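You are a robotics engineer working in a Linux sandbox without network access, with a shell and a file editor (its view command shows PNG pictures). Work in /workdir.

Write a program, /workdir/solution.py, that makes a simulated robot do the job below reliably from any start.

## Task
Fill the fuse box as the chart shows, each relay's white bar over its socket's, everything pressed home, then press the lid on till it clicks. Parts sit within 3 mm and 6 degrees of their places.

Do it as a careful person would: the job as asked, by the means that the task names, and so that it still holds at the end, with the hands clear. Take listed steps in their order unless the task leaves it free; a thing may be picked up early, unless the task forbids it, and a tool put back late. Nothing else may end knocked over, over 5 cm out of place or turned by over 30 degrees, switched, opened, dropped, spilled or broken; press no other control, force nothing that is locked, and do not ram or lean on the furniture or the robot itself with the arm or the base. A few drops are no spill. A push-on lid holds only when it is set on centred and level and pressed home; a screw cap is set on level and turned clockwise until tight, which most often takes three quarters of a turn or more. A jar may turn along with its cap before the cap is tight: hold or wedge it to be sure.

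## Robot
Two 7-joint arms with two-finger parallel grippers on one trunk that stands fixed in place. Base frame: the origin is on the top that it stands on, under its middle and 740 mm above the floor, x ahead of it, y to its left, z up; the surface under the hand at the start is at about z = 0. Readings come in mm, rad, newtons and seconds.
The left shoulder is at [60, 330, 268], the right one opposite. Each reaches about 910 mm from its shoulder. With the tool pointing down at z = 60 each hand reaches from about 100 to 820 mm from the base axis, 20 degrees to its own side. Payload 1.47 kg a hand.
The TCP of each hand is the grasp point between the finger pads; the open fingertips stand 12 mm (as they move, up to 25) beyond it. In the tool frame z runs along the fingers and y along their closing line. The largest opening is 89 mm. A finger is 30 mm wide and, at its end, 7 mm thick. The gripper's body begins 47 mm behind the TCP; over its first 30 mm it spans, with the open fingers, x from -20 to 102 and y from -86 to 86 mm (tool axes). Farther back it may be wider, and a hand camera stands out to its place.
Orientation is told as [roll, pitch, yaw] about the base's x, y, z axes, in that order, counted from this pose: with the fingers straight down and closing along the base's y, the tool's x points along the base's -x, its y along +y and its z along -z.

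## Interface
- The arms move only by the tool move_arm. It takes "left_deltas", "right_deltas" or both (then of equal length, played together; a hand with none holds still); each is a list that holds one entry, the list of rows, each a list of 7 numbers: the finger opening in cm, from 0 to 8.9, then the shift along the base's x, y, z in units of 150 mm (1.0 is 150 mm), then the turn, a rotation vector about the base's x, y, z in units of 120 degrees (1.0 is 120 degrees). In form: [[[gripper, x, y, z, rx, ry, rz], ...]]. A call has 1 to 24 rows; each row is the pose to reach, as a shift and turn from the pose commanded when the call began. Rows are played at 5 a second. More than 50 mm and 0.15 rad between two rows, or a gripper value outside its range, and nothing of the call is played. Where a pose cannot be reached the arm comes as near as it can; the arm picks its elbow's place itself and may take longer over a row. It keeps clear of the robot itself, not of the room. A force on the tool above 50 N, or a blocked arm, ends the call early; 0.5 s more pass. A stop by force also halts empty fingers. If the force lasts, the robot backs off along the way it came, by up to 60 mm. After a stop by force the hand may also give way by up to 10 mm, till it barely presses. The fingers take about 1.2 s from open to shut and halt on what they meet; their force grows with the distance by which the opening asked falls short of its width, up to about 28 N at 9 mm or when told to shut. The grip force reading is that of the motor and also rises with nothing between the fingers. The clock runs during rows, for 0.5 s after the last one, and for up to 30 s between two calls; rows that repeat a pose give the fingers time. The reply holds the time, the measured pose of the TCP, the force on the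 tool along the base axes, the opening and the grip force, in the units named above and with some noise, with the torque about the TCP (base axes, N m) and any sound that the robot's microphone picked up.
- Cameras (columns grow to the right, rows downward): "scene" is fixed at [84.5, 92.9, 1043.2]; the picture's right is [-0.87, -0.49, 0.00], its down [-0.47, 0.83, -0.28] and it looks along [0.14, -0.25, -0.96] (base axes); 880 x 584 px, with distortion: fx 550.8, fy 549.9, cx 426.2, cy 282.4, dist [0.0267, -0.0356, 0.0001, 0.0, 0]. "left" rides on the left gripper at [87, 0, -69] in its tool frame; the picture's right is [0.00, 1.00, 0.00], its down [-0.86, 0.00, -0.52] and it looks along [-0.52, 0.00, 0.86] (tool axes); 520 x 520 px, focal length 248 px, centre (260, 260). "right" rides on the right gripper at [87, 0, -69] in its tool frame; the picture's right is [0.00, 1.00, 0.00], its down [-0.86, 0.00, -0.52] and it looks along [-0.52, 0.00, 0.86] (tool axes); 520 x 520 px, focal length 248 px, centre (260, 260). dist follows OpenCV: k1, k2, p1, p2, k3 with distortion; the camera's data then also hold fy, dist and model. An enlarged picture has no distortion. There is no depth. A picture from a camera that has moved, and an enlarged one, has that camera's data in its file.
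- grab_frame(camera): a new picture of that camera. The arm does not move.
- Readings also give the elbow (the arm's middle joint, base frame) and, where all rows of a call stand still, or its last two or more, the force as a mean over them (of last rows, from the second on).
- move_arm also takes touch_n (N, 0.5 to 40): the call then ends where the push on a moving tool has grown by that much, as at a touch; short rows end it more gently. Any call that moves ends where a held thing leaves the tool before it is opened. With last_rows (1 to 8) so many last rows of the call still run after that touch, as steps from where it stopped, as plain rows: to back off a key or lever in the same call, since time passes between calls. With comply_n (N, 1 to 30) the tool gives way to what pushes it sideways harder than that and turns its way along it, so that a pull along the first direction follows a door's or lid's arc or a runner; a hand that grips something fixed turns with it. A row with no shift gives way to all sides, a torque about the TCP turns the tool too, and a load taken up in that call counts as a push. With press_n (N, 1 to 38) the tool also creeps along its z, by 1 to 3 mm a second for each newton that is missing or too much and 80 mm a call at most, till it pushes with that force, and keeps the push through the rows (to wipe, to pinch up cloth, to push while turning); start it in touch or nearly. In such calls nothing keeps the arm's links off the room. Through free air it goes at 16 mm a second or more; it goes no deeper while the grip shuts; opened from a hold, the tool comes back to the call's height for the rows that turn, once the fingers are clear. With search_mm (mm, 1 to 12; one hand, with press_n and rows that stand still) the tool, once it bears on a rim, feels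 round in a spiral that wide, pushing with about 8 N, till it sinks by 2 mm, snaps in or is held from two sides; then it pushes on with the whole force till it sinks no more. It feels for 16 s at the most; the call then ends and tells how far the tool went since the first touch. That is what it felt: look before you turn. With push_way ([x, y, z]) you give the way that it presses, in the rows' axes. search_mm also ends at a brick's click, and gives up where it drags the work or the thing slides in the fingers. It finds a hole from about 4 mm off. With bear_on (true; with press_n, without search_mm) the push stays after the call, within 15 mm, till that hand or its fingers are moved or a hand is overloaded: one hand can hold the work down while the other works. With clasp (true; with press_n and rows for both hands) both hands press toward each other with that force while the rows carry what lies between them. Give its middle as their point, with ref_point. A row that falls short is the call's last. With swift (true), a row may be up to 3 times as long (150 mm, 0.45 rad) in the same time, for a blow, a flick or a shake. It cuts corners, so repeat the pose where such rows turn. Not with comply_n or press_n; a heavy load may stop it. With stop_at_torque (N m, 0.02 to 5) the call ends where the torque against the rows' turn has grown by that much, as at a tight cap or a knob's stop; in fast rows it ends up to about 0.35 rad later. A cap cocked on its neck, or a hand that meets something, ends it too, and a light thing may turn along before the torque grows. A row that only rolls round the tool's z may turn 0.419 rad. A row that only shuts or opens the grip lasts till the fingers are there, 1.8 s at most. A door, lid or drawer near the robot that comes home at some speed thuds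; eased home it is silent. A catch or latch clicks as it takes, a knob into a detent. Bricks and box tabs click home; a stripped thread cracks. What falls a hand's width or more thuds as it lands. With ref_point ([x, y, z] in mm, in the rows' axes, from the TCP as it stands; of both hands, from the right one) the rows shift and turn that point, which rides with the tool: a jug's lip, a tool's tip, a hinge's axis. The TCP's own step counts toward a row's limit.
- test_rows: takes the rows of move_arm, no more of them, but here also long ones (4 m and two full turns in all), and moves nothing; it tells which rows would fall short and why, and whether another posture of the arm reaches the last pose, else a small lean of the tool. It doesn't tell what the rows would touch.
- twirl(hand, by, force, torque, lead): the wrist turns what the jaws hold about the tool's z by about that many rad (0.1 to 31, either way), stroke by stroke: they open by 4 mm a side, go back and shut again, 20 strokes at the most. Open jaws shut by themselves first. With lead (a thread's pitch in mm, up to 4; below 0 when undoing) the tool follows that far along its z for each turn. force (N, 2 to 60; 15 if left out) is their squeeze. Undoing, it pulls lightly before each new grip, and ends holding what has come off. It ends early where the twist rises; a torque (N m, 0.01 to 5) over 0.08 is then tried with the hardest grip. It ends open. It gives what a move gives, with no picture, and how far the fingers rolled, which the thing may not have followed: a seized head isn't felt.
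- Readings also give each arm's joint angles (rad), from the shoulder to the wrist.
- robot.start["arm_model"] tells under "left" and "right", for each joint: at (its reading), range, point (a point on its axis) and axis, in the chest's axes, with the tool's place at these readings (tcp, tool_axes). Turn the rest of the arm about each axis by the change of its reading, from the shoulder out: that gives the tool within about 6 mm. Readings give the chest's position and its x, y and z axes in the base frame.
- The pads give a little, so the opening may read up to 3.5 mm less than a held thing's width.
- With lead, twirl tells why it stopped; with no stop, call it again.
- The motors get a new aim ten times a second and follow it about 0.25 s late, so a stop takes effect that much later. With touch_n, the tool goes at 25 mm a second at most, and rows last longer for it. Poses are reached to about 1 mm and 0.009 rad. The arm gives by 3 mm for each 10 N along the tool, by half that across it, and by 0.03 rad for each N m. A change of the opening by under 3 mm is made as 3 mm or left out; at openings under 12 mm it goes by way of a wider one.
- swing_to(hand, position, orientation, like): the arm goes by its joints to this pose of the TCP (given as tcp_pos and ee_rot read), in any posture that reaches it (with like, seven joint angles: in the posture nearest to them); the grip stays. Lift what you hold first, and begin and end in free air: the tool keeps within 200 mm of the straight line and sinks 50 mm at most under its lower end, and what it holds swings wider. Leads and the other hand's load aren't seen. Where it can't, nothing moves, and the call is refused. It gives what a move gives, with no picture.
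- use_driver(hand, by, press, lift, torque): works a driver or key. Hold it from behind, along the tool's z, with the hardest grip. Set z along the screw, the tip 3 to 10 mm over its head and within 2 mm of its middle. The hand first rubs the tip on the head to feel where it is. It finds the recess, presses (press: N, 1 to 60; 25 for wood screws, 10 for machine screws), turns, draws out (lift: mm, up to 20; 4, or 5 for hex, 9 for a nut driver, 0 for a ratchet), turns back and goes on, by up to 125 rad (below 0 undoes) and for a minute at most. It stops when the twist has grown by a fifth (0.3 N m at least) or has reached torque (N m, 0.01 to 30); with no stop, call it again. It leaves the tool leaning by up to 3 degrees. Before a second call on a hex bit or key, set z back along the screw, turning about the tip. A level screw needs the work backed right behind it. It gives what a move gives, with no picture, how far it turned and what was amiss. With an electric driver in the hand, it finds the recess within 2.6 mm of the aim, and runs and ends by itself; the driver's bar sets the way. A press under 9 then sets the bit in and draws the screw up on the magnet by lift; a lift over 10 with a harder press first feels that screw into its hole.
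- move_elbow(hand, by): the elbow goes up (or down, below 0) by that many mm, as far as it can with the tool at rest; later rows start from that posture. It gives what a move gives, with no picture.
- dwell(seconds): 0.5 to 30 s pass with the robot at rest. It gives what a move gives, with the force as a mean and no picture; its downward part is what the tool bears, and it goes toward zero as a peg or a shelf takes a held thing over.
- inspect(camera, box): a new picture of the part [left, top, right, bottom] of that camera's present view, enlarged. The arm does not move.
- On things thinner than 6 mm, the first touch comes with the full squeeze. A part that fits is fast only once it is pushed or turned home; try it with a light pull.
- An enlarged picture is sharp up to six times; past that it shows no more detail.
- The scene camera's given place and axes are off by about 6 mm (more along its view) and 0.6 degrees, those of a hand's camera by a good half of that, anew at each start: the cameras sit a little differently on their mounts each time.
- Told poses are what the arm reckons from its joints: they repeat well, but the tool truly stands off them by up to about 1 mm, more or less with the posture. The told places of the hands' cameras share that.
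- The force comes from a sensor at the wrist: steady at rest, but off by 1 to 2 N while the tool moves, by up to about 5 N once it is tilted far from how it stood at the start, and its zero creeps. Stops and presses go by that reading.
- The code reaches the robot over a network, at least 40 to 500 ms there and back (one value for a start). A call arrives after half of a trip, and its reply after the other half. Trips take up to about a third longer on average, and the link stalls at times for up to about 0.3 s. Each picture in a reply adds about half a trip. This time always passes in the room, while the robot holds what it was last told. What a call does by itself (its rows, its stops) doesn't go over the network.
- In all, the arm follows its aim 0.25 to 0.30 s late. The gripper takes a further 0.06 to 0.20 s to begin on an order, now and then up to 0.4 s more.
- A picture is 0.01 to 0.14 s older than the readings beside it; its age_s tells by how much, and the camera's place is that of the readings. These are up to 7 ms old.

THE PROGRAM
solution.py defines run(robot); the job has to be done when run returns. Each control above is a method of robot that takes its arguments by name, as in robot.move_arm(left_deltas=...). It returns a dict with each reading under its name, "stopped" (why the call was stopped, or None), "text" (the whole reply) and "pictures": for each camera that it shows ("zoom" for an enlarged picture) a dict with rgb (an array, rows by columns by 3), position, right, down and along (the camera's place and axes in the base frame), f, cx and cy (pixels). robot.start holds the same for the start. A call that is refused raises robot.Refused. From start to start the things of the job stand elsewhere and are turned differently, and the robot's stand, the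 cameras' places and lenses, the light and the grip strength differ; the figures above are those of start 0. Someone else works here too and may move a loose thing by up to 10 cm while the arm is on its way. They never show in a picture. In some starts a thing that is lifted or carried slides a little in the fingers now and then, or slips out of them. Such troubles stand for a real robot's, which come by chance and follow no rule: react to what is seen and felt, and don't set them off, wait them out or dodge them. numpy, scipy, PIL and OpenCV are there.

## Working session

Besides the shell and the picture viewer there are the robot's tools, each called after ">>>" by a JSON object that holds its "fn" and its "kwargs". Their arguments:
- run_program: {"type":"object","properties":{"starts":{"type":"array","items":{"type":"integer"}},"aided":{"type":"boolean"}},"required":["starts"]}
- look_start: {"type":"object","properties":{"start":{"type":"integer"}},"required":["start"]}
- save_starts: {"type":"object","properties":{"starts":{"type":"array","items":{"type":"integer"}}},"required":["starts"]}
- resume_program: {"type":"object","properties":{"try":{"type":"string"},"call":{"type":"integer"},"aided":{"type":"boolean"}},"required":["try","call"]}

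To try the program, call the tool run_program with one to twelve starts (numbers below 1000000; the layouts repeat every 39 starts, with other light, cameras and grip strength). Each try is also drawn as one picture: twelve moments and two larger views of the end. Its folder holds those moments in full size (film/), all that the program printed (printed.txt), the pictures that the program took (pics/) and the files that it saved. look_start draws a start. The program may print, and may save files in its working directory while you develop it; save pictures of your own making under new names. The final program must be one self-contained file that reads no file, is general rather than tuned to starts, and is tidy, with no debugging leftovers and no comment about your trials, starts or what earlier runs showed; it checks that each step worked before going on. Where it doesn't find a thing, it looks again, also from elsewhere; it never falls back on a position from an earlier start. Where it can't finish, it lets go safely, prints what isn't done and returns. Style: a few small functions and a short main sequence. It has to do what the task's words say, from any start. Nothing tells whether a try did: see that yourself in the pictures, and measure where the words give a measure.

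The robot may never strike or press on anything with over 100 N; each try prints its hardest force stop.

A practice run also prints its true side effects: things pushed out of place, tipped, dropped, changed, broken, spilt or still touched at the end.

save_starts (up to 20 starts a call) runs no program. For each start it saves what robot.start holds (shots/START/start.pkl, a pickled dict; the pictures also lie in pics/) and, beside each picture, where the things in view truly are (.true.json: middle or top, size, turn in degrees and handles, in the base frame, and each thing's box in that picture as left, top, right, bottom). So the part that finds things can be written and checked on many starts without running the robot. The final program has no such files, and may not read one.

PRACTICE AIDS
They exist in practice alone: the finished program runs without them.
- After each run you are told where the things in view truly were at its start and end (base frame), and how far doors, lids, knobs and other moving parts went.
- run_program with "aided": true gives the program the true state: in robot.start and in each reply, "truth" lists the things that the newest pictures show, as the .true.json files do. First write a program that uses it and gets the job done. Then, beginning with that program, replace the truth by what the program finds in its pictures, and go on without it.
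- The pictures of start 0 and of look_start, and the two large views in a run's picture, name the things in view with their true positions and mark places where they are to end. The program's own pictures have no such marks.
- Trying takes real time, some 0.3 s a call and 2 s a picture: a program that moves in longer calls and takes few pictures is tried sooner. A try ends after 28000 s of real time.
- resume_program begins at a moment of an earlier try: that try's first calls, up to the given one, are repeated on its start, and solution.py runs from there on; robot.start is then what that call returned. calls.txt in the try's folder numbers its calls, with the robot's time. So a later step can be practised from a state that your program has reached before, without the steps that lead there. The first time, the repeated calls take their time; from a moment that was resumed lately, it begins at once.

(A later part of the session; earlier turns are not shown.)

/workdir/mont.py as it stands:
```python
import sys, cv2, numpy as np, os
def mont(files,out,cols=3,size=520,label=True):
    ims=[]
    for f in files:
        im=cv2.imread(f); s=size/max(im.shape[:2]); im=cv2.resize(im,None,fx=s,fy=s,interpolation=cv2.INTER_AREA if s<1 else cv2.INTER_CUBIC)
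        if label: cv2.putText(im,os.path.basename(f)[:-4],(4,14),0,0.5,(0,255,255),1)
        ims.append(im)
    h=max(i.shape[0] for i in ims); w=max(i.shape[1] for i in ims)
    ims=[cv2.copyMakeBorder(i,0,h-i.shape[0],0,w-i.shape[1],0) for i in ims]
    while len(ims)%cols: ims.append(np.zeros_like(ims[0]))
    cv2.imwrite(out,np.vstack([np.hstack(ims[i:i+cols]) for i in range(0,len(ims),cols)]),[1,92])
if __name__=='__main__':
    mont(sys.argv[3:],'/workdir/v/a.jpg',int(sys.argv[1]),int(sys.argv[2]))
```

```bash
cd /workdir; grep -v "recognise.*merit -\?[0-9] " runs/012_start3/trace.txt | cut -c1-250 | head -120
```

```text
[10 19s] chart ['black', 'yellow', 'black', 'blue', 'yellow', 'red', 'green', 'blue', 'orange', 'green', 'white'] [ 596.4 -180.   138.1] lid [ 249.1 -388.1]
[17 39s] calib left [ 271.8 -140.1    0. ] [-0. -0. -0.] [ 0.1  1.5  1.6 -0.2  0.2  0.1]
[25 57s] calib right [ 272.3 -139.4    0. ] [ 0.2 -0.  -0. ] [-0.6  1.1  7.2  0.3  0.2  0.1]
[29 60s]   recognise the green fuse [41.  99.1  3.9] [-21.8  87.   -0. ] merit 121 0.79 0.6s vs green blade fuse [-0.6 -0.6 -0.4] tilt 87
[30 60s]   recognise the black relay [174.3 257.1  24.2] [66. -0.  0.] merit 152 0.75 1.8s vs lamp relay [-1.7  0.1 -0.7] tilt 0
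[31 60s]   recognise the white fuse [116.1 -58.6   3.9] [-178.7   87.     0. ] merit 126 0.81 0.7s vs white blade fuse [ 0.1 -0.5 -0.4] tilt 87
[32 60s]   recognise the blue fuse [160.9 192.7   3.9] [-154.9   87.    -0. ] merit 122 0.76 2.6s vs blue blade fuse [-1.6 -0.8 -0.4] tilt 87
[33 60s]   recognise the blue relay [398.5 -87.8  13.8] [120.6  90.  101.8] merit 159 0.80 2.8s vs horn relay [-0.   0.3 -0.2] tilt 90
[34 60s]   recognise the orange fuse [355.1 -89.7   3.9] [-76.5  87.    0. ] merit 120 0.83 0.7s vs orange blade fuse [ 0.7  0.2 -0.4] tilt 87
[35 60s]   recognise the black relay [353.8 256.3  24.2] [-94.3  -0.    0. ] merit 157 0.79 1.8s vs lamp relay [-1.2  1.3 -0.7] tilt 0
[36 60s]   recognise the yellow relay [351.6  70.2  24.2] [-135.5    0.     0. ] merit 132 0.80 2.5s vs flasher relay [-0.4  0.2 -0.7] tilt 0
[37 60s]   recognise the red fuse [365.6   7.2   3.9] [-148.4   87.    -0. ] merit 127 0.82 0.7s vs red blade fuse [-0.3  0.3 -0.4] tilt 87
[38 60s]   recognise the white fuse [ 372.6 -346.3   23.2] [-147.2   -0.    -0. ] merit -10 0.30 0.7s 
[39 60s]   recognise the yellow fuse [ 460.2 -149.5    3.9] [140.  87.  -0.] merit 115 0.74 2.5s vs yellow blade fuse [ 0.8  0.6 -0.4] tilt 87
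[40 60s]   recognise the white fuse [ 513.4 -307.1    3.9] [106.5  87.   -0. ] merit -10 0.22 0.6s 
[43 86s]   recognise the green fuse [470.1 149.7   3.9] [-2.9 87.   0. ] merit 142 0.85 0.7s vs green blade fuse [ 0.  -1.  -0.4] tilt 87
[43 86s] plan the black relay plug right [353.8 256.3  44.7] [-94.3  -0.    0. ] open 41 w 27.6 cost 1.6 0.6s
[48 95s]   recognise the black relay [354.9 255.6  24.2] [-93.7  -0.    0. ] merit 131 0.81 1.8s vs lamp relay [-0.1  0.6 -0.7] tilt 0
[48 95s] plan the black relay plug right [354.9 255.6  44.7] [-93.7  -0.    0. ] open 41 w 27.6 cost 0.7 0.1s
[50 99s]  move right {'touch_n': 6} [355.1 255.5  44.1] F [0.3 0.1 0.3] open 40.9 None []
[51 103s]  grip right 27.9 28.1 [0.3 0.1 0.5]
[55 109s]   in hand right [ 0.1  0.2 33.4] change [0.1 0.4 0.8 0.4 1.4 0.3] 0.72 vs lamp relay [ 1.1  0.1 -1.2] tilt 0
[56 109s]   box corr [-0.  -0.3  0. ] [-0. -0. -0.]
[58 111s]  move right {'press_n': 19, 'search_mm': 3.5} [305.5 -63.4  83. ] F [ 0.5 -0.5  0.5] open 27.9 stopped in row 1 (right hand): it sank and bears again, or is held from two sides; the commanded pose is now the measured one ['the right tool we
[61 123s] plan the yellow relay plug right [351.6  70.2  44.7] [-135.5    0.     0. ] open 37 w 27.6 cost 4.8 0.6s
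[65 129s]   recognise the yellow relay [352.   70.7  24.2] [-135.2    0.    -0. ] merit 118 0.78 2.0s vs flasher relay [ 0.   0.7 -0.6] tilt 0
[65 129s] plan the yellow relay plug right [352.   70.7  44.7] [-135.2    0.    -0. ] open 37 w 27.6 cost 3.5 0.2s
[67 133s]  move right {'touch_n': 6} [351.9  70.9  44.9] F [0.4 0.1 0. ] open 36.9 None []
[68 136s]  grip right 27.9 27.6 [0.4 0.1 0.1]
[72 143s]   in hand right [ 0.2  0.3 33.7] change [ 0.2 -0.2  0.4 -0.2  4.  -0.8] 0.72 vs flasher relay [ 0.5  0.8 -0.5] tilt 0
[73 143s]   box corr [-0.1 -0.2  0.1] [-0.  -0.  -0.1]
[75 146s]  move right {'press_n': 19, 'search_mm': 3.5} [ 305.5 -113.8   80.3] F [0.7 0.1 0.1] open 27.9 stopped in row 1 (right hand): it sank and bears again, or is held from two sides; the commanded pose is now the measured one ['the right tool we
[78 154s] plan the black relay plug left [174.3 257.1  44.7] [156.  -0.  -0.] open 41 w 27.6 cost 9.6 0.5s
[82 162s]   recognise the black relay [175.4 257.2  24.2] [64.6 -0.  -0. ] merit 130 0.82 2.0s vs lamp relay [-0.6  0.2 -0.7] tilt 0
[82 162s] plan the black relay plug left [175.4 257.2  44.7] [154.6   0.   -0. ] open 41 w 27.6 cost 7.1 0.4s
[84 166s]  move left {'touch_n': 6} [175.6 256.8  44.3] F [ 0.  -0.3 -0.3] open 40.9 None []
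[85 170s]  grip left 27.9 28.2 [-0.2 -0.3 -0.3]
[88 175s] PRINT Setback: swing_to was refused: it found no way there; nothing moved
[90 177s] PRINT Setback: swing_to was refused: it found no way there; nothing moved
[92 180s] PRINT Setback: swing_to was refused: it found no way there; nothing moved
[94 182s] PRINT Setback: swing_to was refused: it found no way there; nothing moved
[97 183s]   recognise the black relay [-13.7  35.2  13.8] [-59.7 -90.    0. ] merit 17 0.49 7.5s 
[98 183s]   recognise the black relay [269.4 -18.6  24.1] [ -1.4  81.1 -98.2] merit 62 0.60 8.3s vs lamp relay [-35.9  40.6 -32.8] tilt 3
[98 183s] plan the yellow fuse pass right [ 474.5 -161.5   26.5] [-40.   3.   0.] open 42 w 29.2 cost 4.2 0.7s
[102 206s]   recognise the yellow fuse [ 459.6 -149.5    3.9] [139.7  87.   -0. ] merit 126 0.84 0.7s vs yellow blade fuse [ 0.2  0.6 -0.4] tilt 87
[102 206s] plan the yellow fuse pass right [ 473.8 -161.5   26.5] [-40.3   3.    0. ] open 42 w 29.2 cost 2.4 0.1s
[104 208s]  move right {'touch_n': 6} [ 473.8 -161.9   25.8] F [ 0.2 -0.1 -0.1] open 41.9 None []
[105 212s]  grip right 28.8 28.1 [0.2 0.1 0.3]
[106 214s]   meeting [379.9 -21.4 191.3] [-90.  45.   0.] [-90.2 -45.    0.1] 0.1s
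[112 224s]   in hand right [ 6.8 -0.6 23. ] change [-0.3 -0.7 -0.1 -0.4 -0.3  0.1] 0.71 vs yellow blade fuse [0.4 1.  0.7] tilt 45
[114 226s]  move left {'touch_n': 8} [378.8  24.8 205.2] F [-0.3  0.1 -0.1] open 41.9 None []
[115 229s]  grip left 29.1 28.2 [ 0.5  0.1 -0.2]
[121 239s]   in hand left [-0.   0.2 37.5] change [-0.5 -0.   1.6  0.1 -0.5 -0.2] 0.81 vs yellow blade fuse [-0.6 -0.1 -0.5] tilt 0
[122 239s]   box corr [-0.3 -1.   0.1] [-0.2  0.1 -0. ]
[124 242s]  move left {'press_n': 19, 'search_mm': 3.5} [244.9 -59.4  81.9] F [-0.1 -0.4  1.6] open 29.1 stopped in row 1 (left hand): it sank and bears again, or is held from two sides; the commanded pose is now the measured one ['the left tool went
[127 249s] plan the green fuse pass right [451.5 150.7  26.5] [-2.9 -3.   0. ] open 42 w 29.2 cost 3.4 0.1s
[132 258s]   recognise the green fuse [469.7 150.9   3.9] [-2.6 87.   0. ] merit 124 0.84 0.7s vs green blade fuse [-0.3  0.2 -0.4] tilt 87
[132 258s] plan the green fuse pass right [451.2 151.7  26.5] [-2.6 -3.   0. ] open 42 w 29.2 cost 2.2 0.1s
[134 260s]  move right {'touch_n': 6} [451.5 151.6  26.4] F [ 0.4  0.  -0.2] open 40.9 None []
[135 264s]  grip right 28.8 28.4 [0.4 0.  0.1]
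[136 266s]   meeting [380.3 -21.2 192. ] [ 90. -45.   0.] [90.1 45.  -0.2] 0.1s
[140 277s]   in hand right [-5.1  0.5 22.4] change [ 1.4  0.2 -1.   0.2  0.4  0.2] 0.78 vs green blade fuse [-0.3 -1.   0.1] tilt 46
[142 278s]  move left {'touch_n': 8} [378.9  25.2 206.3] F [-0.2 -0.6 -0.3] open 42.5 None []
[143 282s]  grip left 29.1 27.8 [ 0.9 -0.4 -0.3]
[149 293s]   in hand left [-1.4  0.2 36.9] change [-1.   0.2 -0.5  0.1 -0.5  0.2] 0.84 vs green blade fuse [-0.2  0.8 -0.5] tilt 0
[150 293s]   box corr [-0.5 -1.   0.1] [-0.2  0.1  0. ]
[152 295s]  move left {'press_n': 19, 'search_mm': 3.5} [ 245.  -114.7   81.4] F [-0.1 -0.5  0.5] open 29.1 stopped in row 1 (left hand): it sank and bears again, or is held from two sides; the commanded pose is now the measured one ['the left tool w
[155 302s] plan the blue fuse pass right [177.8 200.6  26.5] [-154.9   -3.    -0. ] open 42 w 29.2 cost 3.7 0.1s
[160 311s]   recognise the blue fuse [161.6 193.2   3.9] [-155.   87.   -0.] merit 126 0.84 0.8s vs blue blade fuse [-0.9 -0.3 -0.4] tilt 87
[160 311s] plan the blue fuse pass right [178.5 201.   26.5] [-155.   -3.   -0.] open 42 w 29.2 cost 2.1 0.1s
[162 314s]  move right {'touch_n': 6} [178.5 201.3  26.5] F [0.4 0.2 0.2] open 40.9 None []
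[163 317s]  grip right 28.8 28.3 [0.4 0.2 0.4]
[164 320s]   meeting [380.4 -21.8 191.8] [ 90. -45.   0.] [90.2 45.  -0.2] 0.1s
[168 326s]   in hand right [-5.2  0.6 22.7] change [ 1.9  0.2 -1.   0.4 -0.3  0.5] 0.84 vs blue blade fuse [-0.3 -0.6  0.5] tilt 45
[170 328s]  move left {'touch_n': 8} [379.3  24.9 205.8] F [-0.2 -0.2 -0.4] open 42.5 None []
[171 331s]  grip left 29.1 28.2 [ 0.9 -0.1 -0.5]
[177 342s]   in hand left [-0.2  0.4 37.5] change [-0.3  0.5 -0.1 -0.   0.3 -0. ] 0.85 vs blue blade fuse [-0.3  0.3 -1.1] tilt 1
[178 342s]   box corr [-0.6 -1.1 -0.1] [-0.2  0.1 -0. ]
[180 344s]  move left {'press_n': 19, 'search_mm': 3.5} [ 245.1 -141.4   82. ] F [-0.5 -0.3  1. ] open 29.1 stopped in row 1 (left hand): it sank and bears again, or is held from two sides; the commanded pose is now the measured one ['the left tool w
[183 351s] plan the red fuse pass left [381.4  16.9  26.5] [-148.4   -3.    -0. ] open 42 w 29.2 cost 2.6 0.1s
[187 356s]   recognise the red fuse [365.3   6.4   3.9] [-149.1   87.     0. ] merit 123 0.84 1.0s vs red blade fuse [-0.6 -0.5 -0.4] tilt 87
[187 356s] plan the red fuse pass left [381.2  16.   26.5] [-149.1   -3.     0. ] open 42 w 29.2 cost 2.4 0.1s
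[189 358s]  move left {'touch_n': 6} [381.8  15.8  26.3] F [ 0.3 -0.3  0.3] open 42.5 None []
[190 362s]  grip left 28.8 27.4 [ 0.  -0.2  0.3]
[191 364s]   meeting [380.2  21.2 191.4] [-90.  -45.2  -0. ] [-90.4  45.2  -0.2] 0.1s
[195 371s]   in hand left [-5.3  0.2 22.4] change [ 1.5  0.4 -0.7 -0.3 -0.6 -0.2] 0.83 vs red blade fuse [-0.2  1.   0.6] tilt 45
[197 372s]  move right {'touch_n': 8} [380.4 -25.4 206.7] F [ 0.8  0.1 -1.2] open 40.9 None []
[198 375s]  grip right 29.1 27.6 [ 2.6 -0.2 -1.2]
[203 382s]   in hand right [-1.2  0.2 39. ] change [-1.4  0.1  0.9  0.1  0.6  0.3] 0.81 vs red blade fuse [ 0.6 -0.4 -1.7] tilt 1
[204 382s]   box corr [-0.1  0.3  0.1] [0.  0.1 0.2]
[206 384s]  move right {'press_n': 19, 'search_mm': 3.5} [245.8 -82.9  88.1] F [0.1 0.2 0.6] open 29.1 stopped in row 1 (right hand): it sank and bears again, or is held from two sides; the commanded pose is now the measured one ['the right tool went
[209 391s] plan the white fuse pass left [134.7 -58.2  26.5] [-178.7   -3.     0. ] open 42 w 29.2 cost 2.8 0.1s
[214 397s]   recognise the white fuse [116.2 -58.2   3.9] [-179.1   87.     0. ] merit 121 0.83 1.0s vs white blade fuse [ 0.2 -0.1 -0.4] tilt 87
[214 397s] plan the white fuse pass left [134.8 -57.9  26.5] [-179.1   -3.     0. ] open 42 w 29.2 cost 2.2 0.1s
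[216 400s]  move left {'touch_n': 6} [134.8 -58.1  26.9] F [ 0.1  0.  -0.1] open 40.9 None []
[217 404s]  grip left 28.8 28.2 [-0.1 -0.2  0.2]
[218 406s]   meeting [380.3  21.6 192.2] [-90. -45.  -0.] [-90.   45.    0.2] 0.1s
[222 412s]   in hand left [-7.   0.4 22.1] change [-0.3  0.7 -1.8 -0.2 -0.4 -0.2] 0.73 vs white blade fuse [-0.   0.6  0.7] tilt 45
[224 413s]  move right {'touch_n': 8} [380.7 -24.4 206.3] F [ 0.3  0.3 -1.5] open 42.5 None []
[225 417s]  grip right 29.1 27.9 [ 0.4 -0.6 -1. ]
[228 420s] PRINT Setback: swing_to was refused: it found no way there; nothing moved
[233 430s]  move right {'touch_n': 3} [400.6  19.8  48.6] F [0.3 0.3 0.3] open 29.1 stopped in row 5 (right hand): the force on the tool changed by as much as was asked; the commanded pose now lies on the row's line, as far along as the tool got []
[235 436s] plan the white fuse plug right [399.9  20.1  46.4] [-90.2   0.1  -0.2] open 42 w 29.2 cost 1.8 0.1s
[239 438s]   recognise the white fuse [399.6   5.1   3.9] [-90.2  87.   -0. ] merit 124 0.83 0.9s vs white blade fuse [-0.4  0.2 -0.4] tilt 87
[239 438s] plan the white fuse pass right [399.6  23.7  26.5] [-90.2  -3.   -0. ] open 42 w 29.2 cost 2.2 0.1s
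[244 443s]   recognise the white fuse [400.    5.5   3.9] [-90.1  87.   -0. ] merit 122 0.84 0.9s vs white blade fuse [ 0.1  0.6 -0.4] tilt 87
[244 443s] plan the white fuse pass right [400.1  24.1  26.5] [-90.1  -3.   -0. ] open 42 w 29.2 cost 2.2 0.1s
[246 445s]  move right {'touch_n': 6} [400.8  23.8  26.8] F [0.2 0.2 0.1] open 43.1 None []
[247 449s]  grip right 28.8 28.0 [0.1 0.3 0.1]
[248 451s]   meeting [379.4 -21.4 192.1] [ 90.  -44.9   0. ] [90.  44.9 -0.1] 0.1s
[252 459s]   in hand right [-5.9  0.6 22.9] change [ 0.7  1.2 -0.7  0.   0.4  0.1] 0.75 vs white blade fuse [ 0.2 -0.3  0.9] tilt 46
[254 460s]  move left {'touch_n': 8} [379.2  25.9 204.8] F [-0.5  0.  -0.2] open 40.9 None []
[255 464s]  grip left 29.1 28.3 [-0.1  0.3 -0.3]
[261 475s]   in hand left [ 0.3  0.9 36.3] change [-0.2  0.7 -0.1 -0.3  0.2  0.2] 0.79 vs white blade fuse [-0.5 -0.8  0. ] tilt 0
[262 475s]   box corr [-0.9 -1.1 -0.1] [-0.2  0.1 -0. ]
[264 477s]  move left {'press_n': 19, 'search_mm': 3.5} [ 245.3 -222.4   81.7] F [-0.3 -0.3  0.6] open 29.1 stopped in row 1 (left hand): it sank and bears again, or is held from two sides; the commanded pose is now the measured one ['the left tool w
[267 485s] plan the green fuse pass left [ 23.7 106.   26.5] [-21.8  -3.   -0. ] open 42 w 29.2 cost 6.8 0.2s
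[267 485s] PRINT Setback: the left arm has no clear way to [ 21. 107. 160.]
[267 485s] plan the green fuse pass left [ 23.7 106.   26.5] [158.2   3.    0. ] open 42 w 29.2 cost 7.1 0.1s
[267 485s] PRINT Setback: the left arm has no clear way to [ 21. 107. 160.]
```

```bash
cd /workdir; grep -h "search_mm" runs/012_start*/trace.txt | sed 's/stopped in row 1 (.* hand): //; s/; the commanded pose is now the measured one//; s/{.*}//' | cut -c1-330; sed -n '84,96p;222,230p' runs/012_start3/calls.txt; grep -B3 -A1 PRINT runs/012_start1/trace.txt | cut -c1-170 | grep -v '^--'
```

```text
[70 233s]  move left  [ 305.9 -164.7   79.1] F [0.1 0.3 0.8] open 28.0 it sank and bears again, or is held from two sides ['the left tool went since the first touch: [0.3, 0.0, -6.1]', 'heard: snap']
[87 260s]  move left  [ 305.5 -265.2   80.4] F [ 0.7 -0.1  0.6] open 28.0 it sank and bears again, or is held from two sides ['the left tool went since the first touch: [0.5, -0.1, -6.1]', 'heard: snap']
[113 307s]  move right  [ 307.2 -214.1   81.8] F [-0.1 -0.6  0.6] open 28.0 it sank and bears again, or is held from two sides ['the right tool went since the first touch: [0.0, -0.1, -6.5]', 'heard: snap']
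[131 334s]  move right  [ 307.5 -314.1   79.4] F [ 0.2 -0.1  1. ] open 28.0 it sank and bears again, or is held from two sides ['the right tool went since the first touch: [0.2, 0.1, -6.7]', 'heard: snap']
[159 385s]  move left  [ 245.2 -268.    81.7] F [ 1.2 -2.  -5.6] open 29.0 it sank and bears again, or is held from two sides ['the left tool went since the first touch: [0.5, -0.3, -11.7]', 'heard: snap']
[248 517s]  move left  [ 245.1 -322.2   81.7] F [0.4 0.  1.1] open 29.0 it sank and bears again, or is held from two sides ['the left tool went since the first touch: [-0.2, -0.9, -8.7]', 'heard: snap']
[308 620s]  move left  [ 245.5 -214.    81. ] F [-0.2 -0.1  0.5] open 29.0 it sank and bears again, or is held from two sides ['the left tool went since the first touch: [-0.5, -0.4, -9.0]', 'heard: snap']
[336 669s]  move left  [ 244.9 -160.1   82.4] F [0.  0.1 0.2] open 29.0 it sank and bears again, or is held from two sides ['the left tool went since the first touch: [0.2, -1.0, -9.0]', 'heard: snap']
[364 717s]  move left  [ 245.5 -241.2   81.3] F [-0.2  0.6  0.8] open 29.0 it sank and bears again, or is held from two sides ['the left tool went since the first touch: [-0.1, -0.4, -11.4]', 'heard: snap']
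[392 764s]  move left  [ 245.4 -187.2   81.9] F [-0.1  0.2  1.1] open 29.0 it sank and bears again, or is held from two sides ['the left tool went since the first touch: [-0.2, -0.1, -11.9]', 'heard: snap']
[509 933s]  move left  [ 245.5 -295.2   81.1] F [-0.3  1.   0.4] open 29.0 it sank and bears again, or is held from two sides ['the left tool went since the first touch: [0.3, -0.8, -8.9]', 'heard: snap']
[58 111s]  move right  [305.5 -63.4  83. ] F [ 0.5 -0.5  0.5] open 27.9 it sank and bears again, or is held from two sides ['the right tool went since the first touch: [-1.5, 1.0, -2.2]']
[75 146s]  move right  [ 305.5 -113.8   80.3] F [0.7 0.1 0.1] open 27.9 it sank and bears again, or is held from two sides ['the right tool went since the first touch: [1.0, 0.4, -5.9]', 'heard: snap']
[124 242s]  move left  [244.9 -59.4  81.9] F [-0.1 -0.4  1.6] open 29.1 it sank and bears again, or is held from two sides ['the left tool went since the first touch: [0.2, 0.2, -12.1]', 'heard: snap']
[152 295s]  move left  [ 245.  -114.7   81.4] F [-0.1 -0.5  0.5] open 29.1 it sank and bears again, or is held from two sides ['the left tool went since the first touch: [0.0, 0.6, -12.5]', 'heard: snap']
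[180 344s]  move left  [ 245.1 -141.4   82. ] F [-0.5 -0.3  1. ] open 29.1 it sank and bears again, or is held from two sides ['the left tool went since the first touch: [0.6, 0.2, -11.9]', 'heard: snap']
[206 384s]  move right  [245.8 -82.9  88.1] F [0.1 0.2 0.6] open 29.1 it sank and bears again, or is held from two sides ['the right tool went since the first touch: [0.3, 0.5, -7.2]']
[264 477s]  move left  [ 245.3 -222.4   81.7] F [-0.3 -0.3  0.6] open 29.1 it sank and bears again, or is held from two sides ['the left tool went since the first touch: [0.2, -1.1, -8.6]', 'heard: snap']
[62 138s]  move right  [ 305.8 -114.9   78.9] F [ 0.8 -0.5  0.5] open 28.1 it sank and bears again, or is held from two sides ['the right tool went since the first touch: [0.7, 0.1, -6.6]', 'heard: snap']
[79 169s]  move right  [ 305.5 -164.8   79.5] F [ 0.6 -0.2 -0.4] open 28.1 it sank and bears again, or is held from two sides ['the right tool went since the first touch: [0.7, 0.1, -6.9]', 'heard: snap']
[111 235s]  move left  [ 305.3 -263.9   79.5] F [ 0.9 -0.6  0.5] open 28.1 it sank and bears again, or is held from two sides ['the left tool went since the first touch: [-0.6, 0.9, -6.0]', 'heard: snap']
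[144 326s]  move right  [ 304.2 -216.5   83. ] F [ 0.9 -0.8  0.3] open 28.1 it sank and bears again, or is held from two sides ['the right tool went since the first touch: [-0.6, -1.6, -3.1]']
[172 383s]  move right  [ 245.6 -163.5   79.9] F [0.4 0.7 1.5] open 29.2 it sank and bears again, or is held from two sides ['the right tool went since the first touch: [-0.6, -0.3, -11.5]', 'heard: snap']
[198 424s]  move right  [ 245.4 -217.    80.7] F [0.2 0.4 1. ] open 29.2 it sank and bears again, or is held from two sides ['the right tool went since the first touch: [-0.1, -0.1, -8.8]', 'heard: snap']
[286 568s]  move left  [ 245.6 -275.6   83.8] F [-0.9 -0.7  2.2] open 29.2 it sank and bears again, or is held from two sides ['the left tool went since the first touch: [-0.3, -3.6, -13.0]', 'heard: snap']
[323 637s]  move left  [ 245.1 -111.    84. ] F [ 0.  -1.7 -4.8] open 29.2 it sank and bears again, or is held from two sides ['the left tool went since the first touch: [-0.1, -0.7, -8.1]']
[351 688s]  move left  [ 245.2 -189.9   81.6] F [-0.3 -1.   1. ] open 29.2 it sank and bears again, or is held from two sides ['the left tool went since the first touch: [-0.3, -0.5, -8.3]', 'heard: snap']
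[379 741s]  move left  [ 245.2 -135.5   82.8] F [-0.8 -0.3  1. ] open 29.2 it sank and bears again, or is held from two sides ['the left tool went since the first touch: [-0.1, -0.4, -8.2]', 'heard: snap']
[418 812s]  move left  [ 244.6 -245.9   82.1] F [ 0.3 -0.7  1.7] open 29.2 it sank and bears again, or is held from two sides ['the left tool went since the first touch: [-1.2, 1.8, -12.9]', 'heard: snap']
84 168.4 s move_arm
85 169.9 s move_arm
86 171.9 s move_arm
87 175.3 s swing_to
88 177.3 s move_arm
89 179.8 s move_arm
90 181.5 s move_arm
91 183.4 s swing_to
92 183.5 s grab_frame
93 183.9 s inspect
94 191.8 s inspect
95 204.2 s swing_to
96 204.3 s test_rows
222 417.9 s move_arm
223 419.6 s move_arm
224 421.6 s move_arm
225 427.0 s swing_to
226 429.1 s swing_to
227 430.5 s move_arm
228 432.5 s move_arm
229 433.5 s move_arm
230 435.6 s move_arm
[175 411s]   in hand left [-6.  -0.  22.6] change [ 0.8 -0.7 -1.7  0.2 -0.6 -0.1] 0.72 vs white blade fuse [-0.   0.5  0.4] tilt 45
[177 412s]  move right {'touch_n': 8} [379.5 -24.5 207.5] F [ 0.1  0.8 -0.2] open 40.9 None []
[178 416s]  grip right 29.0 28.4 [-0.7  1.   0. ]
[181 418s] PRINT Setback: swing_to was refused: it found no way there; nothing moved
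[185 424s]  move right {'touch_n': 3} [400.3   0.1  49.8] F [0.5 0.5 1.2] open 29.0 None []
[206 454s]   in hand left [-7.   0.2 22.7] change [-0.5  0.3 -0.9  0.1 -0.5 -0.2] 0.71 vs white blade fuse [0.4 0.3 0.5] tilt 46
[208 456s]  move right {'touch_n': 8} [380.4 -24.9 206.9] F [-0.1  0.8  0. ] open 43.0 None []
[209 459s]  grip right 29.0 28.0 [-0.1  0.5  0.3]
[212 461s] PRINT Setback: swing_to was refused: it found no way there; nothing moved
[216 467s]  move right {'touch_n': 3} [400.6   0.   49.2] F [0.6 0.3 0.6] open 29.0 None []
[265 551s]   in hand left [ 7.7  0.4 22.4] change [ 0.9  0.7 -0.9 -0.2 -0.3  0.3] 0.70 vs green blade fuse [-0.7  0.6  0.7] tilt 46
[267 553s]  move right {'touch_n': 8} [379.1 -24.6 206.2] F [-0.1  0.6 -0.6] open 40.9 None []
[268 556s]  grip right 29.0 28.0 [0.7 0.8 0. ]
[271 558s] PRINT Setback: swing_to was refused: it found no way there; nothing moved
[275 564s]  move right {'touch_n': 3} [419.3 -19.2  47.2] F [0.4 0.3 0.5] open 29.0 None []
[421 812s]   in hand left [-6.3  0.1 23.1] change [ 0.2  0.2 -1.1  0.2 -0.3 -0.1] 0.80 vs green blade fuse [ 0.5  0.7 -0.4] tilt 45
[423 814s]  move right {'touch_n': 8} [380.6 -24.9 205.9] F [0.  1.1 0.3] open 40.9 None []
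[424 816s]  grip right 29.0 28.0 [0.4 0.9 0.5]
[427 819s] PRINT Setback: swing_to was refused: it found no way there; nothing moved
[431 825s]  move right {'touch_n': 3} [420.  -19.3  50.3] F [0.5 0.4 0.7] open 29.0 None []
[445 842s]  move left {'touch_n': 6} [419.3 -12.7  26.8] F [-0.1  0.1  0. ] open 40.9 None []
[446 845s]  grip left 28.7 28.4 [0.  0.2 0.6]
[447 847s]   meeting [380.3  22.2 191.8] [-90.  -44.8  -0. ] [-89.9  44.8   0.4] 0.1s
[450 850s] PRINT Setback: swing_to was refused: it found no way there; nothing moved
[454 856s]  move left {'touch_n': 3} [412.9  51.1  27.1] F [ 0.5 -0.2  1.3] open 28.7 stopped in row 5 (left hand): the force on the tool changed by as much as was asked;
[468 877s]   in hand left [-5.3 -0.1 23.9] change [ 1.1  0.3 -0.6  0.2 -0.4 -0.1] 0.78 vs green blade fuse [-0.3  1.  -0.5] tilt 45
[470 878s]  move right {'touch_n': 8} [380.  -25.6 206. ] F [0.  1.1 0.1] open 43.0 None []
[471 881s]  grip right 29.0 28.2 [0.2 1.  0.2]
[474 884s] PRINT Setback: swing_to was refused: it found no way there; nothing moved
[478 890s]  move right {'touch_n': 3} [420.2 -19.2  50.7] F [0.6 0.5 0.7] open 29.0 None []
[506 931s]   in hand left [-1.2  1.  35.5] change [-1.1  1.4  0.8  0.1  0.3  0.3] 0.74 vs green blade fuse [-0.9  0.9 -0.2] tilt 1
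[507 931s]   box corr [-0.4 -0.3  0.2] [ 0.  0. -0.]
[509 933s]  move left {'press_n': 19, 'search_mm': 3.5} [ 245.5 -295.2   81.1] F [-0.3  1.   0.4] open 29.0 stopped in row 1 (left hand): it sank and bears again, or is h
[514 944s] PRINT Not done: []
[514 944s] PRINT real 1056 cpu 223
```

```bash
cd /workdir; grep -h "in hand" runs/012_start*/trace.txt | grep relay | cut -c1-200; python3 mont.py 3 520 runs/012_start3/o0055_held.jpg runs/012_start3/o0072_held.jpg runs/012_start3/o0112_held.jpg runs/012_start3/o0121_held.jpg runs/012_start7/o0141_held.jpg runs/012_start7/o0283_held.jpg; sed -n '/^\[11[2-9] /,/^\[146 /p' runs/012_start7/trace.txt | cut -c1-200
```

```text
[67 231s]   in hand left [-0.   0.7 33.2] change [ 0.3  0.5  0.4 -0.4  1.7 -0.5] 0.74 vs lamp relay [ 0.2  0.4 -0.3] tilt 0
[84 258s]   in hand left [ 0.2  0.4 34.6] change [0.1 0.4 1.1 0.3 3.  0. ] 0.77 vs lamp relay [-0.   0.6 -1.3] tilt 1
[102 294s]   in hand left [10.   0.5 18.8] change [ 2.9  0.7  0.1 -0.1  1.5 -0.5] 0.83 vs flasher relay [-0.2 -1.   0.6] tilt 45
[110 305s]   in hand right [ 0.1  0.4 35.3] change [ 0.4  0.3  1.3  0.3 -0.  -0.3] 0.83 vs flasher relay [ 0.7  0.4 -0.8] tilt 2
[128 332s]   in hand right [-0.5  0.7 33.7] change [-1.1  0.6  0.5 -0.3 -0.9  0.2] 0.80 vs horn relay [-0.3  0.8 -0.6] tilt 0
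[55 109s]   in hand right [ 0.1  0.2 33.4] change [0.1 0.4 0.8 0.4 1.4 0.3] 0.72 vs lamp relay [ 1.1  0.1 -1.2] tilt 0
[72 143s]   in hand right [ 0.2  0.3 33.7] change [ 0.2 -0.2  0.4 -0.2  4.  -0.8] 0.72 vs flasher relay [ 0.5  0.8 -0.5] tilt 0
[59 135s]   in hand right [-0.1 -0.2 32.5] change [-0.3 -0.1  0.1  0.1  3.2  0.2] 0.77 vs lamp relay [ 0.3  0.  -1.1] tilt 0
[76 166s]   in hand right [ 0.3  0.1 32.9] change [ 1.2  0.3 -0.   0.3  3.3  0.1] 0.75 vs flasher relay [-0.3  0.5 -0.3] tilt 0
[108 232s]   in hand left [ 0.6 -0.2 33.2] change [ 0.3 -0.8  0.7 -0.1  1.8 -0.1] 0.73 vs horn relay [-0.2 -0.4 -0.6] tilt 0
[141 323s]   in hand right [ 0.2 -0.4 33.7] change [ 0.5 -0.4  0.4  0.   3.2  0.3] 0.78 vs lamp relay [ 0.3 -0.6 -0.5] tilt 0
[114 248s] plan the black relay shift right [28.1 70.5 32.1] [-105.  -15.    0.] open 55 w 41.9 cost 27.7 3.0s
[119 260s]   recognise the black relay [ 4.4 30.5 13.8] [165.   0.  90.] merit -0 0.00 1.8s 
[119 260s] PRINT Setback: the black relay is no longer where it was seen
[125 274s]   recognise the black relay [-36.2  32.3  13.8] [-80.8   0.   90. ] merit 8 0.21 1.9s 
[128 280s]   recognise the black relay [ 336.6 -237.3   42.4] [-90.   0.   0.] merit 34 0.38 11.6s vs horn relay [ 30.6  27.7 -17.4] tilt 3
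[129 280s]   recognise the black relay [ 143.  -373.7   13.8] [69.3 90.   0. ] merit 35 0.48 11.0s vs fuse box lid [-63.   88.8 -25.2] tilt 0
[130 280s]   recognise the black relay [445.3  34.2  24.2] [-79.4   0.    0. ] merit 145 0.75 2.2s vs lamp relay [ 0.3 -0.8 -0.7] tilt 0
[130 280s] plan the black relay plug right [445.3  34.2  44.7] [-79.4   0.    0. ] open 41 w 27.6 cost 1.9 0.1s
[134 310s]   recognise the black relay [444.7  35.   24.2] [-80.2  -0.   -0. ] merit 132 0.83 2.1s vs lamp relay [-0.3  0.  -0.7] tilt 0
[134 310s] plan the black relay plug right [444.7  35.   44.7] [-80.2  -0.   -0. ] open 41 w 27.6 cost 1.3 0.1s
[136 314s]  move right {'touch_n': 6} [445.3  34.7  44.9] F [0.1 0.2 0.1] open 41.0 None []
[137 318s]  grip right 28.1 27.6 [0.3 0.2 0.6]
[141 323s]   in hand right [ 0.2 -0.4 33.7] change [ 0.5 -0.4  0.4  0.   3.2  0.3] 0.78 vs lamp relay [ 0.3 -0.6 -0.5] tilt 0
[142 323s]   box corr [-0.2  0.1 -0.2] [-0. -0. -0.]
[144 326s]  move right {'press_n': 19, 'search_mm': 3.5} [ 304.2 -216.5   83. ] F [ 0.9 -0.8  0.3] open 28.1 stopped in row 1 (right hand): it sank and bears again, or is held from two sides; the comm
[147 337s] plan the green fuse pass left [437.9 134.6  26.5] [64.4 -3.  -0. ] open 42 w 29.2 cost 3.0 0.1s
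[147 337s] PRINT Setback: the left arm has no clear way to [436. 132. 160.]
[147 337s] plan the green fuse pass left [437.9 134.6  26.5] [-115.6    3.     0. ] open 42 w 29.2 cost 3.5 0.1s
[153 349s]   recognise the green fuse [445.  151.2   3.9] [64.3 87.  -0. ] merit 120 0.81 0.8s vs green blade fuse [-0.6 -0.3 -0.4] tilt 87
[153 349s] plan the green fuse pass left [436.9 134.4  26.5] [-115.7    3.     0. ] open 42 w 29.2 cost 2.3 0.1s
[155 352s]  move left {'touch_n': 6} [437.7 133.9  26.5] F [ 0.  -0.2  0.7] open 42.1 None []
[156 356s]  grip left 28.9 28.2 [0.1 0.  0.8]
[157 358s]   meeting [379.7  21.7 191.7] [90.  45.1 -0. ] [ 89.6 -45.1   0.7] 0.1s
[161 369s]   in hand left [ 7.8  0.5 22.8] change [ 0.7  0.9 -0.9  0.1 -1.1 -0.1] 0.68 vs green blade fuse [-0.9  0.8  0.1] tilt 46
[163 370s]  move right {'touch_n': 8} [379.8 -25.3 205.4] F [-0.2 -2.1  0.1] open 42.1 None []
[164 373s]  grip right 29.2 28.0 [ 0.7 -1.6  0. ]
[169 381s]   in hand right [ 0.3  0.  35.3] change [-0.2 -0.5  0.5  0.2 -0.5  0. ] 0.84 vs green blade fuse [-0.2 -0.3 -0.9] tilt 1
[170 381s]   box corr [-0.1  0.2  0.3] [0.  0.1 0.1]
[172 383s]  move right {'press_n': 19, 'search_mm': 3.5} [ 245.6 -163.5   79.9] F [0.4 0.7 1.5] open 29.2 stopped in row 1 (right hand): it sank and bears again, or is held from two sides; the command
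[175 392s] plan the orange fuse pass left [297.6 230.2  26.5] [158.4  -3.   -0. ] open 42 w 29.2 cost 3.9 0.1s
[179 396s]   recognise the orange fuse [279.3 236.8   3.9] [158.2  87.    0. ] merit 132 0.83 0.8s vs orange blade fuse [-0.1 -0.4 -0.4] tilt 87
[179 396s] plan the orange fuse pass left [296.6 229.9  26.5] [158.2  -3.    0. ] open 42 w 29.2 cost 3.4 0.1s
[181 398s]  move left {'touch_n': 6} [296.4 228.8  26.1] F [-0.3 -0.2  0.6] open 41.0 None []
[182 402s]  grip left 28.9 27.8 [-0.2 -0.1  0.9]
[183 405s]   meeting [380.7  21.7 191.1] [-90.  -44.8  -0. ] [-89.3  44.8   0.6] 0.1s
[187 410s]   in hand left [-6.8  0.  22.5] change [ 0.7  0.7 -0.7  0.1 -0.2  0.5] 0.83 vs orange blade fuse [0.3 0.3 0.1] tilt 45
[189 412s]  move right {'touch_n': 8} [380.5 -25.3 205.2] F [-0.1 -1.9  0.4] open 42.5 None []
[190 415s]  grip right 29.2 27.6 [-0.3 -0.8 -0.2]
[195 421s]   in hand right [-0.4 -0.3 36.2] change [-0.9 -0.1  0.2  0.1 -0.1  0.1] 0.84 vs orange blade fuse [-0.1 -0.6 -0.6] tilt 1
[196 421s]   box corr [ 0.1 -0.   0.1] [-0.   0.1  0. ]
[198 424s]  move right {'press_n': 19, 'search_mm': 3.5} [ 245.4 -217.    80.7] F [0.2 0.4 1. ] open 29.2 stopped in row 1 (right hand): it sank and bears again, or is held from two sides; the command
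[201 432s] plan the white fuse pass left [334.3 -49.1  26.5] [-79.8  -3.   -0. ] open 42 w 29.2 cost 3.0 0.1s
[205 436s]   recognise the white fuse [337.3 -67.4   3.9] [-79.6  87.   -0. ] merit 127 0.85 1.0s vs white blade fuse [ 0.2 -0.5 -0.4] tilt 87
[205 436s] plan the white fuse pass left [333.9 -49.1  26.5] [-79.6  -3.   -0. ] open 42 w 29.2 cost 2.3 0.1s
[207 438s]  move left {'touch_n': 6} [333.3 -48.4  26.8] F [-0.5  0.1  0.8] open 41.0 None []
[208 442s]  grip left 28.9 28.1 [-0.5 -0.1  0.7]
[209 444s]   meeting [379.8  22.3 191.6] [-90. -45.  -0.] [-89.8  45.    0.3] 0.1s
[213 450s]   in hand left [-7.4 -0.1 22.8] change [ 0.2 -0.3 -1.1  0.2 -0.4  0. ] 0.82 vs white blade fuse [-0.3  0.   0.4] tilt 45
[215 451s]  move right {'touch_n': 8} [379.6 -23.3 205.7] F [ 0.2 -2.2  0. ] open 42.5 None []
[216 455s]  grip right 29.2 27.8 [ 0.2 -2.1  0.2]
[219 457s] PRINT Setback: swing_to was refused: it found no way there; nothing moved
[223 464s]  move right {'touch_n': 3} [400.5  20.1  48.7] F [0.7 0.1 0.5] open 29.2 stopped in row 5 (right hand): the force on the tool changed by as much as was asked; the commanded pose now lies on
[225 470s] plan the white fuse plug left [400.7  20.5  46.2] [-135.3    0.4   -0.2] open 42 w 29.2 cost 1.7 0.1s
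[230 477s]   recognise the white fuse [389.7   8.9   3.9] [-135.3   87.    -0. ] merit 124 0.83 0.9s vs white blade fuse [-0.1 -0.9 -0.4] tilt 87
[230 477s] plan the white fuse pass left [402.9  22.   26.5] [-135.3   -3.    -0. ] open 42 w 29.2 cost 2.2 0.1s
[235 482s]   recognise the white fuse [389.4   8.7   3.9] [-135.3   87.    -0. ] merit 127 0.84 0.9s vs white blade fuse [-0.4 -1.1 -0.4] tilt 87
[235 482s] plan the white fuse pass left [402.6  21.8  26.5] [-135.3   -3.    -0. ] open 42 w 29.2 cost 2.3 0.1s
[237 485s]  move left {'touch_n': 6} [402.8  21.3  25.8] F [-0.5 -0.2  0.5] open 41.0 None []
[238 489s]  grip left 28.9 28.5 [-0.5 -0.2  0.7]
[239 491s]   meeting [380.5  20.9 191.5] [-90.  -44.9  -0. ] [-90.1  44.9  -0.1] 0.2s
[244 498s]   in hand left [-6.3 -0.1 22.6] change [ 0.4  0.4 -0.3 -0.1  1.5  0.1] 0.77 vs white blade fuse [ 0.1 -0.   1.2] tilt 48
[246 500s]  move right {'touch_n': 8} [380.7 -26.  206.1] F [-0.4 -2.1  0. ] open 43.3 None []
[247 503s]  grip right 29.2 28.0 [-0.5 -2.   0. ]
[250 506s] PRINT Setback: swing_to was refused: it found no way there; nothing moved
[255 518s]  move right {'touch_n': 3} [401.2  20.9  50. ] F [0.7 0.1 0.1] open 29.2 stopped in row 5 (right hand): the force on the tool changed by as much as was asked; the commanded pose now lies on
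[257 523s] plan the white fuse plug right [400.7  20.3  46.1] [-89.9  -0.2   0.3] open 42 w 29.2 cost 1.9 0.1s
[261 526s]   recognise the white fuse [401.1   6.1   3.9] [-90.1  87.    0. ] merit 129 0.86 0.9s vs white blade fuse [ 0.1  0.1 -0.4] tilt 87
[261 526s] plan the white fuse pass right [401.1  24.7  26.5] [-90.1  -3.    0. ] open 42 w 29.2 cost 2.2 0.1s
[266 532s]   recognise the white fuse [401.1   6.    3.9] [-90.1  87.   -0. ] merit 125 0.86 0.9s vs white blade fuse [ 0.1  0.1 -0.4] tilt 87
[266 532s] plan the white fuse pass right [401.1  24.6  26.5] [-90.1  -3.   -0. ] open 42 w 29.2 cost 2.3 0.1s
[268 534s]  move right {'touch_n': 6} [401.5  24.5  27.1] F [ 0.5  0.1 -0.5] open 43.3 None []
[269 538s]  grip right 28.9 27.3 [ 0.5  0.1 -0.2]
[270 541s]   meeting [379.7 -22.  192.4] [ 90. -45.   0.] [90.2 45.   0.2] 0.1s
[274 549s]   in hand right [-6.7  0.4 23. ] change [ 0.1  0.7 -1.3 -0.  -0.5 -0.1] 0.72 vs white blade fuse [-0.6  0.   0.8] tilt 46
[276 551s]  move left {'touch_n': 8} [379.8  24.6 205.9] F [-0.5 -0.2  0.9] open 41.0 None []
[277 554s]  grip left 29.2 27.9 [ 0.  -0.8  0.8]
[283 566s]   in hand left [-0.9  0.7 35. ] change [-0.8  0.1 -0.7  0.4 -0.7  0.1] 0.67 vs white blade fuse [-1.3 -3.7  3.6] tilt 0
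[284 566s]   box corr [-0.2 -0.3 -0.1] [0.2 0.  0. ]
[286 568s]  move left {'press_n': 19, 'search_mm': 3.5} [ 245.6 -275.6   83.8] F [-0.9 -0.7  2.2] open 29.2 stopped in row 1 (left hand): it sank and bears again, or is held from two sides; the comman
[289 577s] plan the green fuse pass right [233.6 270.2  26.5] [139.1  -3.    0. ] open 42 w 29.2 cost 4.0 0.1s
[294 588s]   recognise the green fuse [218.7 282.8   3.9] [139.2  87.   -0. ] merit 129 0.85 0.9s vs green blade fuse [-0.8 -0.1 -0.4] tilt 87
[294 588s] plan the green fuse pass right [232.7 270.7  26.5] [139.2  -3.   -0. ] open 42 w 29.2 cost 2.1 0.1s
[296 591s]  move right {'touch_n': 6} [233.2 271.   26.2] F [0.2 0.1 0.1] open 41.0 None []
[297 595s]  grip right 0.0 16.5 [ 0.3 -0.1  0.2]
[298 597s] PRINT Setback: the fingers shut to 0.0 mm on the green fuse
[299 599s] plan the yellow fuse pass right [398.2 222.6  26.5] [-161.3   -3.     0. ] open 42 w 29.2 cost 2.5 0.1s
[303 603s]   recognise the yellow fuse [379.5 217.    3.9] [-161.9   87.    -0. ] merit 134 0.85 0.9s vs yellow blade fuse [-0.8 -0.1 -0.4] tilt 87
[303 603s] plan the yellow fuse pass right [397.2 222.8  26.5] [-161.9   -3.    -0. ] open 42 w 29.2 cost 2.1 0.1s
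[305 606s]  move right {'touch_n': 6} [397.  222.7  26.1] F [0.4 0.  0.2] open 41.7 None []
[306 609s]  grip right 28.9 28.3 [0.2 0.2 0.3]
[307 612s]   meeting [380.4 -21.3 192.1] [ 90.  -45.1   0. ] [90.1 45.1  0.3] 0.1s
[311 619s]   in hand right [-6.6  0.5 23. ] change [-0.1  0.1 -0.6 -0.3 -1.1 -0.6] 0.79 vs yellow blade fuse [-0.8 -0.2  0.8] tilt 46
[313 620s]  move left {'touch_n': 8} [380.2  25.5 207.1] F [-0.5 -0.1  0.7] open 42.5 None []
[314 624s]  grip left 29.2 27.6 [ 0.1 -0.9  0.7]
[320 635s]   in hand left [-0.5  0.7 37.5] change [-0.5  0.3  0.6 -0.7  0.5 -0.1] 0.81 vs yellow blade fuse [-0.1 -0.4 -0.4] tilt 2
[321 635s]   box corr [-0.6 -0.4 -0.2] [ 0.1  0.1 -0. ]
[323 637s]  move left {'press_n': 19, 'search_mm': 3.5} [ 245.1 -111.    84. ] F [ 0.  -1.7 -4.8] open 29.2 stopped in row 1 (left hand): it sank and bears again, or is held from two sides; the comman
[326 644s] plan the blue fuse pass right [ 411.1 -135.9   26.5] [-44.3   3.   -0. ] open 42 w 29.2 cost 3.0 0.2s
[331 652s]   recognise the blue fuse [ 397.3 -122.4    3.9] [135.5  87.    0. ] merit 126 0.85 1.0s vs blue blade fuse [-0.4  0.4 -0.4] tilt 87
[331 652s] plan the blue fuse pass right [ 410.6 -135.4   26.5] [-44.5   3.   -0. ] open 42 w 29.2 cost 2.4 0.1s
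[333 655s]  move right {'touch_n': 6} [ 410.5 -135.3   26.2] F [0.4 0.2 0.3] open 41.0 None []
[334 659s]  grip right 28.9 27.9 [0.2 0.2 0.5]
[335 661s]   meeting [380.  -21.4 191.7] [-90.  45.   0.] [-90.4 -45.    0.6] 0.1s
[339 670s]   in hand right [ 8.1 -0.6 23.3] change [ 1.2 -0.6 -0.1 -0.2 -0.6  0.3] 0.73 vs blue blade fuse [-0.8  1.2  0.9] tilt 45
[341 672s]  move left {'touch_n': 8} [379.9  25.7 205.2] F [-0.2 -0.3  0.8] open 42.5 None []
[342 676s]  grip left 29.2 28.1 [-0.8 -0.3  1. ]
[348 685s]   in hand left [-1.2 -0.6 37. ] change [-1.3 -0.   2.3  0.1 -0.2 -0.1] 0.83 vs blue blade fuse [ 0.1 -0.5 -1.1] tilt 0
[349 685s]   box corr [-0.2 -0.2  0.1] [0.1 0.1 0. ]
[351 688s]  move left {'press_n': 19, 'search_mm': 3.5} [ 245.2 -189.9   81.6] F [-0.3 -1.   1. ] open 29.2 stopped in row 1 (left hand): it sank and bears again, or is held from two sides; the comman
[354 695s] plan the red fuse pass right [407.8 -93.1  26.5] [-36.2   3.   -0. ] open 42 w 29.2 cost 3.0 0.2s
[359 707s]   recognise the red fuse [392.6 -81.6   3.9] [143.9  87.    0. ] merit 128 0.86 1.1s vs red blade fuse [ 0.4 -0.1 -0.4] tilt 87
[359 707s] plan the red fuse pass right [407.6 -92.5  26.5] [-36.1   3.   -0. ] open 42 w 29.2 cost 2.4 0.1s
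[361 709s]  move right {'touch_n': 6} [406.7 -92.3  25.9] F [ 0.2 -0.3 -0.1] open 41.0 None []
[362 713s]  grip right 28.9 27.8 [0.4 0.4 0.2]
[363 716s]   meeting [380.  -20.7 191.9] [-90.   45.1   0. ] [-89.7 -45.1  -0. ] 0.1s
[367 724s]   in hand right [ 6.  -0.3 25. ] change [-0.2 -0.3  1.9 -0.1 -6.6  0.1] 0.71 vs red blade fuse [-0.8  1.2 -0.1] tilt 51
[369 726s]  move left {'touch_n': 8} [379.   30.4 201.5] F [-0.6 -0.4  1. ] open 42.5 None []
[370 729s]  grip left 29.2 27.7 [-0.1 -0.4  1. ]
[376 738s]   in hand left [-1.3 -0.4 38.3] change [-1.  -0.4  1.8 -0.1  0.7 -0.2] 0.82 vs red blade fuse [-0.6 -1.3 -0.5] tilt 1
[377 738s]   box corr [-0.3 -0.2  0.1] [0.2 0.  0.1]
[379 741s]  move left {'press_n': 19, 'search_mm': 3.5} [ 245.2 -135.5   82.8] F [-0.8 -0.3  1. ] open 29.2 stopped in row 1 (left hand): it sank and bears again, or is held from two sides; the comman
[382 748s] plan the green fuse pass right [232.7 270.7  26.5] [-40.8   3.    0. ] open 42 w 29.2 cost 5.5 0.1s
[387 761s]   recognise the green fuse [226.8 282.4  23.2] [-123.2   -0.    -0. ] merit -44 0.07 0.9s 
[387 761s] PRINT Setback: the green fuse is no longer where it was seen
[392 767s]   recognise the green fuse [177.9 364.6   3.9] [142.3  87.   -0. ] merit 133 0.84 0.9s vs green blade fuse [-0.3 -0.1 -0.4] tilt 87
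[392 767s] plan the green fuse pass right [192.7 353.2  26.5] [142.3  -3.   -0. ] open 42 w 29.2 cost 4.3 0.1s
[398 778s]   recognise the green fuse [177.8 364.4   3.9] [142.3  87.   -0. ] merit 129 0.86 0.9s vs green blade fuse [-0.4 -0.3 -0.4] tilt 87
[398 778s] plan the green fuse pass right [192.5 353.   26.5] [142.3  -3.   -0. ] open 42 w 29.2 cost 3.4 0.1s
[400 780s]  move right {'touch_n': 6} [192.1 353.4  26.7] F [-0.1  0.   0.4] open 41.0 None []
[401 784s]  grip right 28.9 28.1 [0.1 0.  0.7]
[402 787s]   meeting [380.1 -21.3 192.2] [ 90. -45.   0.] [90.3 45.   0.2] 0.1s
[406 793s]   in hand right [-5.4  0.2 23.5] change [ 1.   0.  -0.2  0.1 -0.5  0. ] 0.78 vs green blade fuse [ 0.2 -0.8 -0.2] tilt 46
[408 795s]  move left {'touch_n': 8} [380.4  25.6 206.7] F [-0.6 -0.4  1. ] open 42.5 None []
[409 798s]  grip left 29.2 27.7 [-0.2 -0.3  1.2]
[415 810s]   in hand left [-1.1  0.6 38.3] change [-1.   0.4  0.3  0.   0.8 -0.1] 0.78 vs green blade fuse [ 0.2  0.6 -1.1] tilt 1
[416 810s]   box corr [-0.  -0.5 -0. ] [0.1 0.  0. ]
[418 812s]  move left {'press_n': 19, 'search_mm': 3.5} [ 244.6 -245.9   82.1] F [ 0.3 -0.7  1.7] open 29.2 stopped in row 1 (left hand): it sank and bears again, or is held from two sides; the comman
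[423 827s] PRINT Not done: []
[423 827s] PRINT real 865 cpu 143
```

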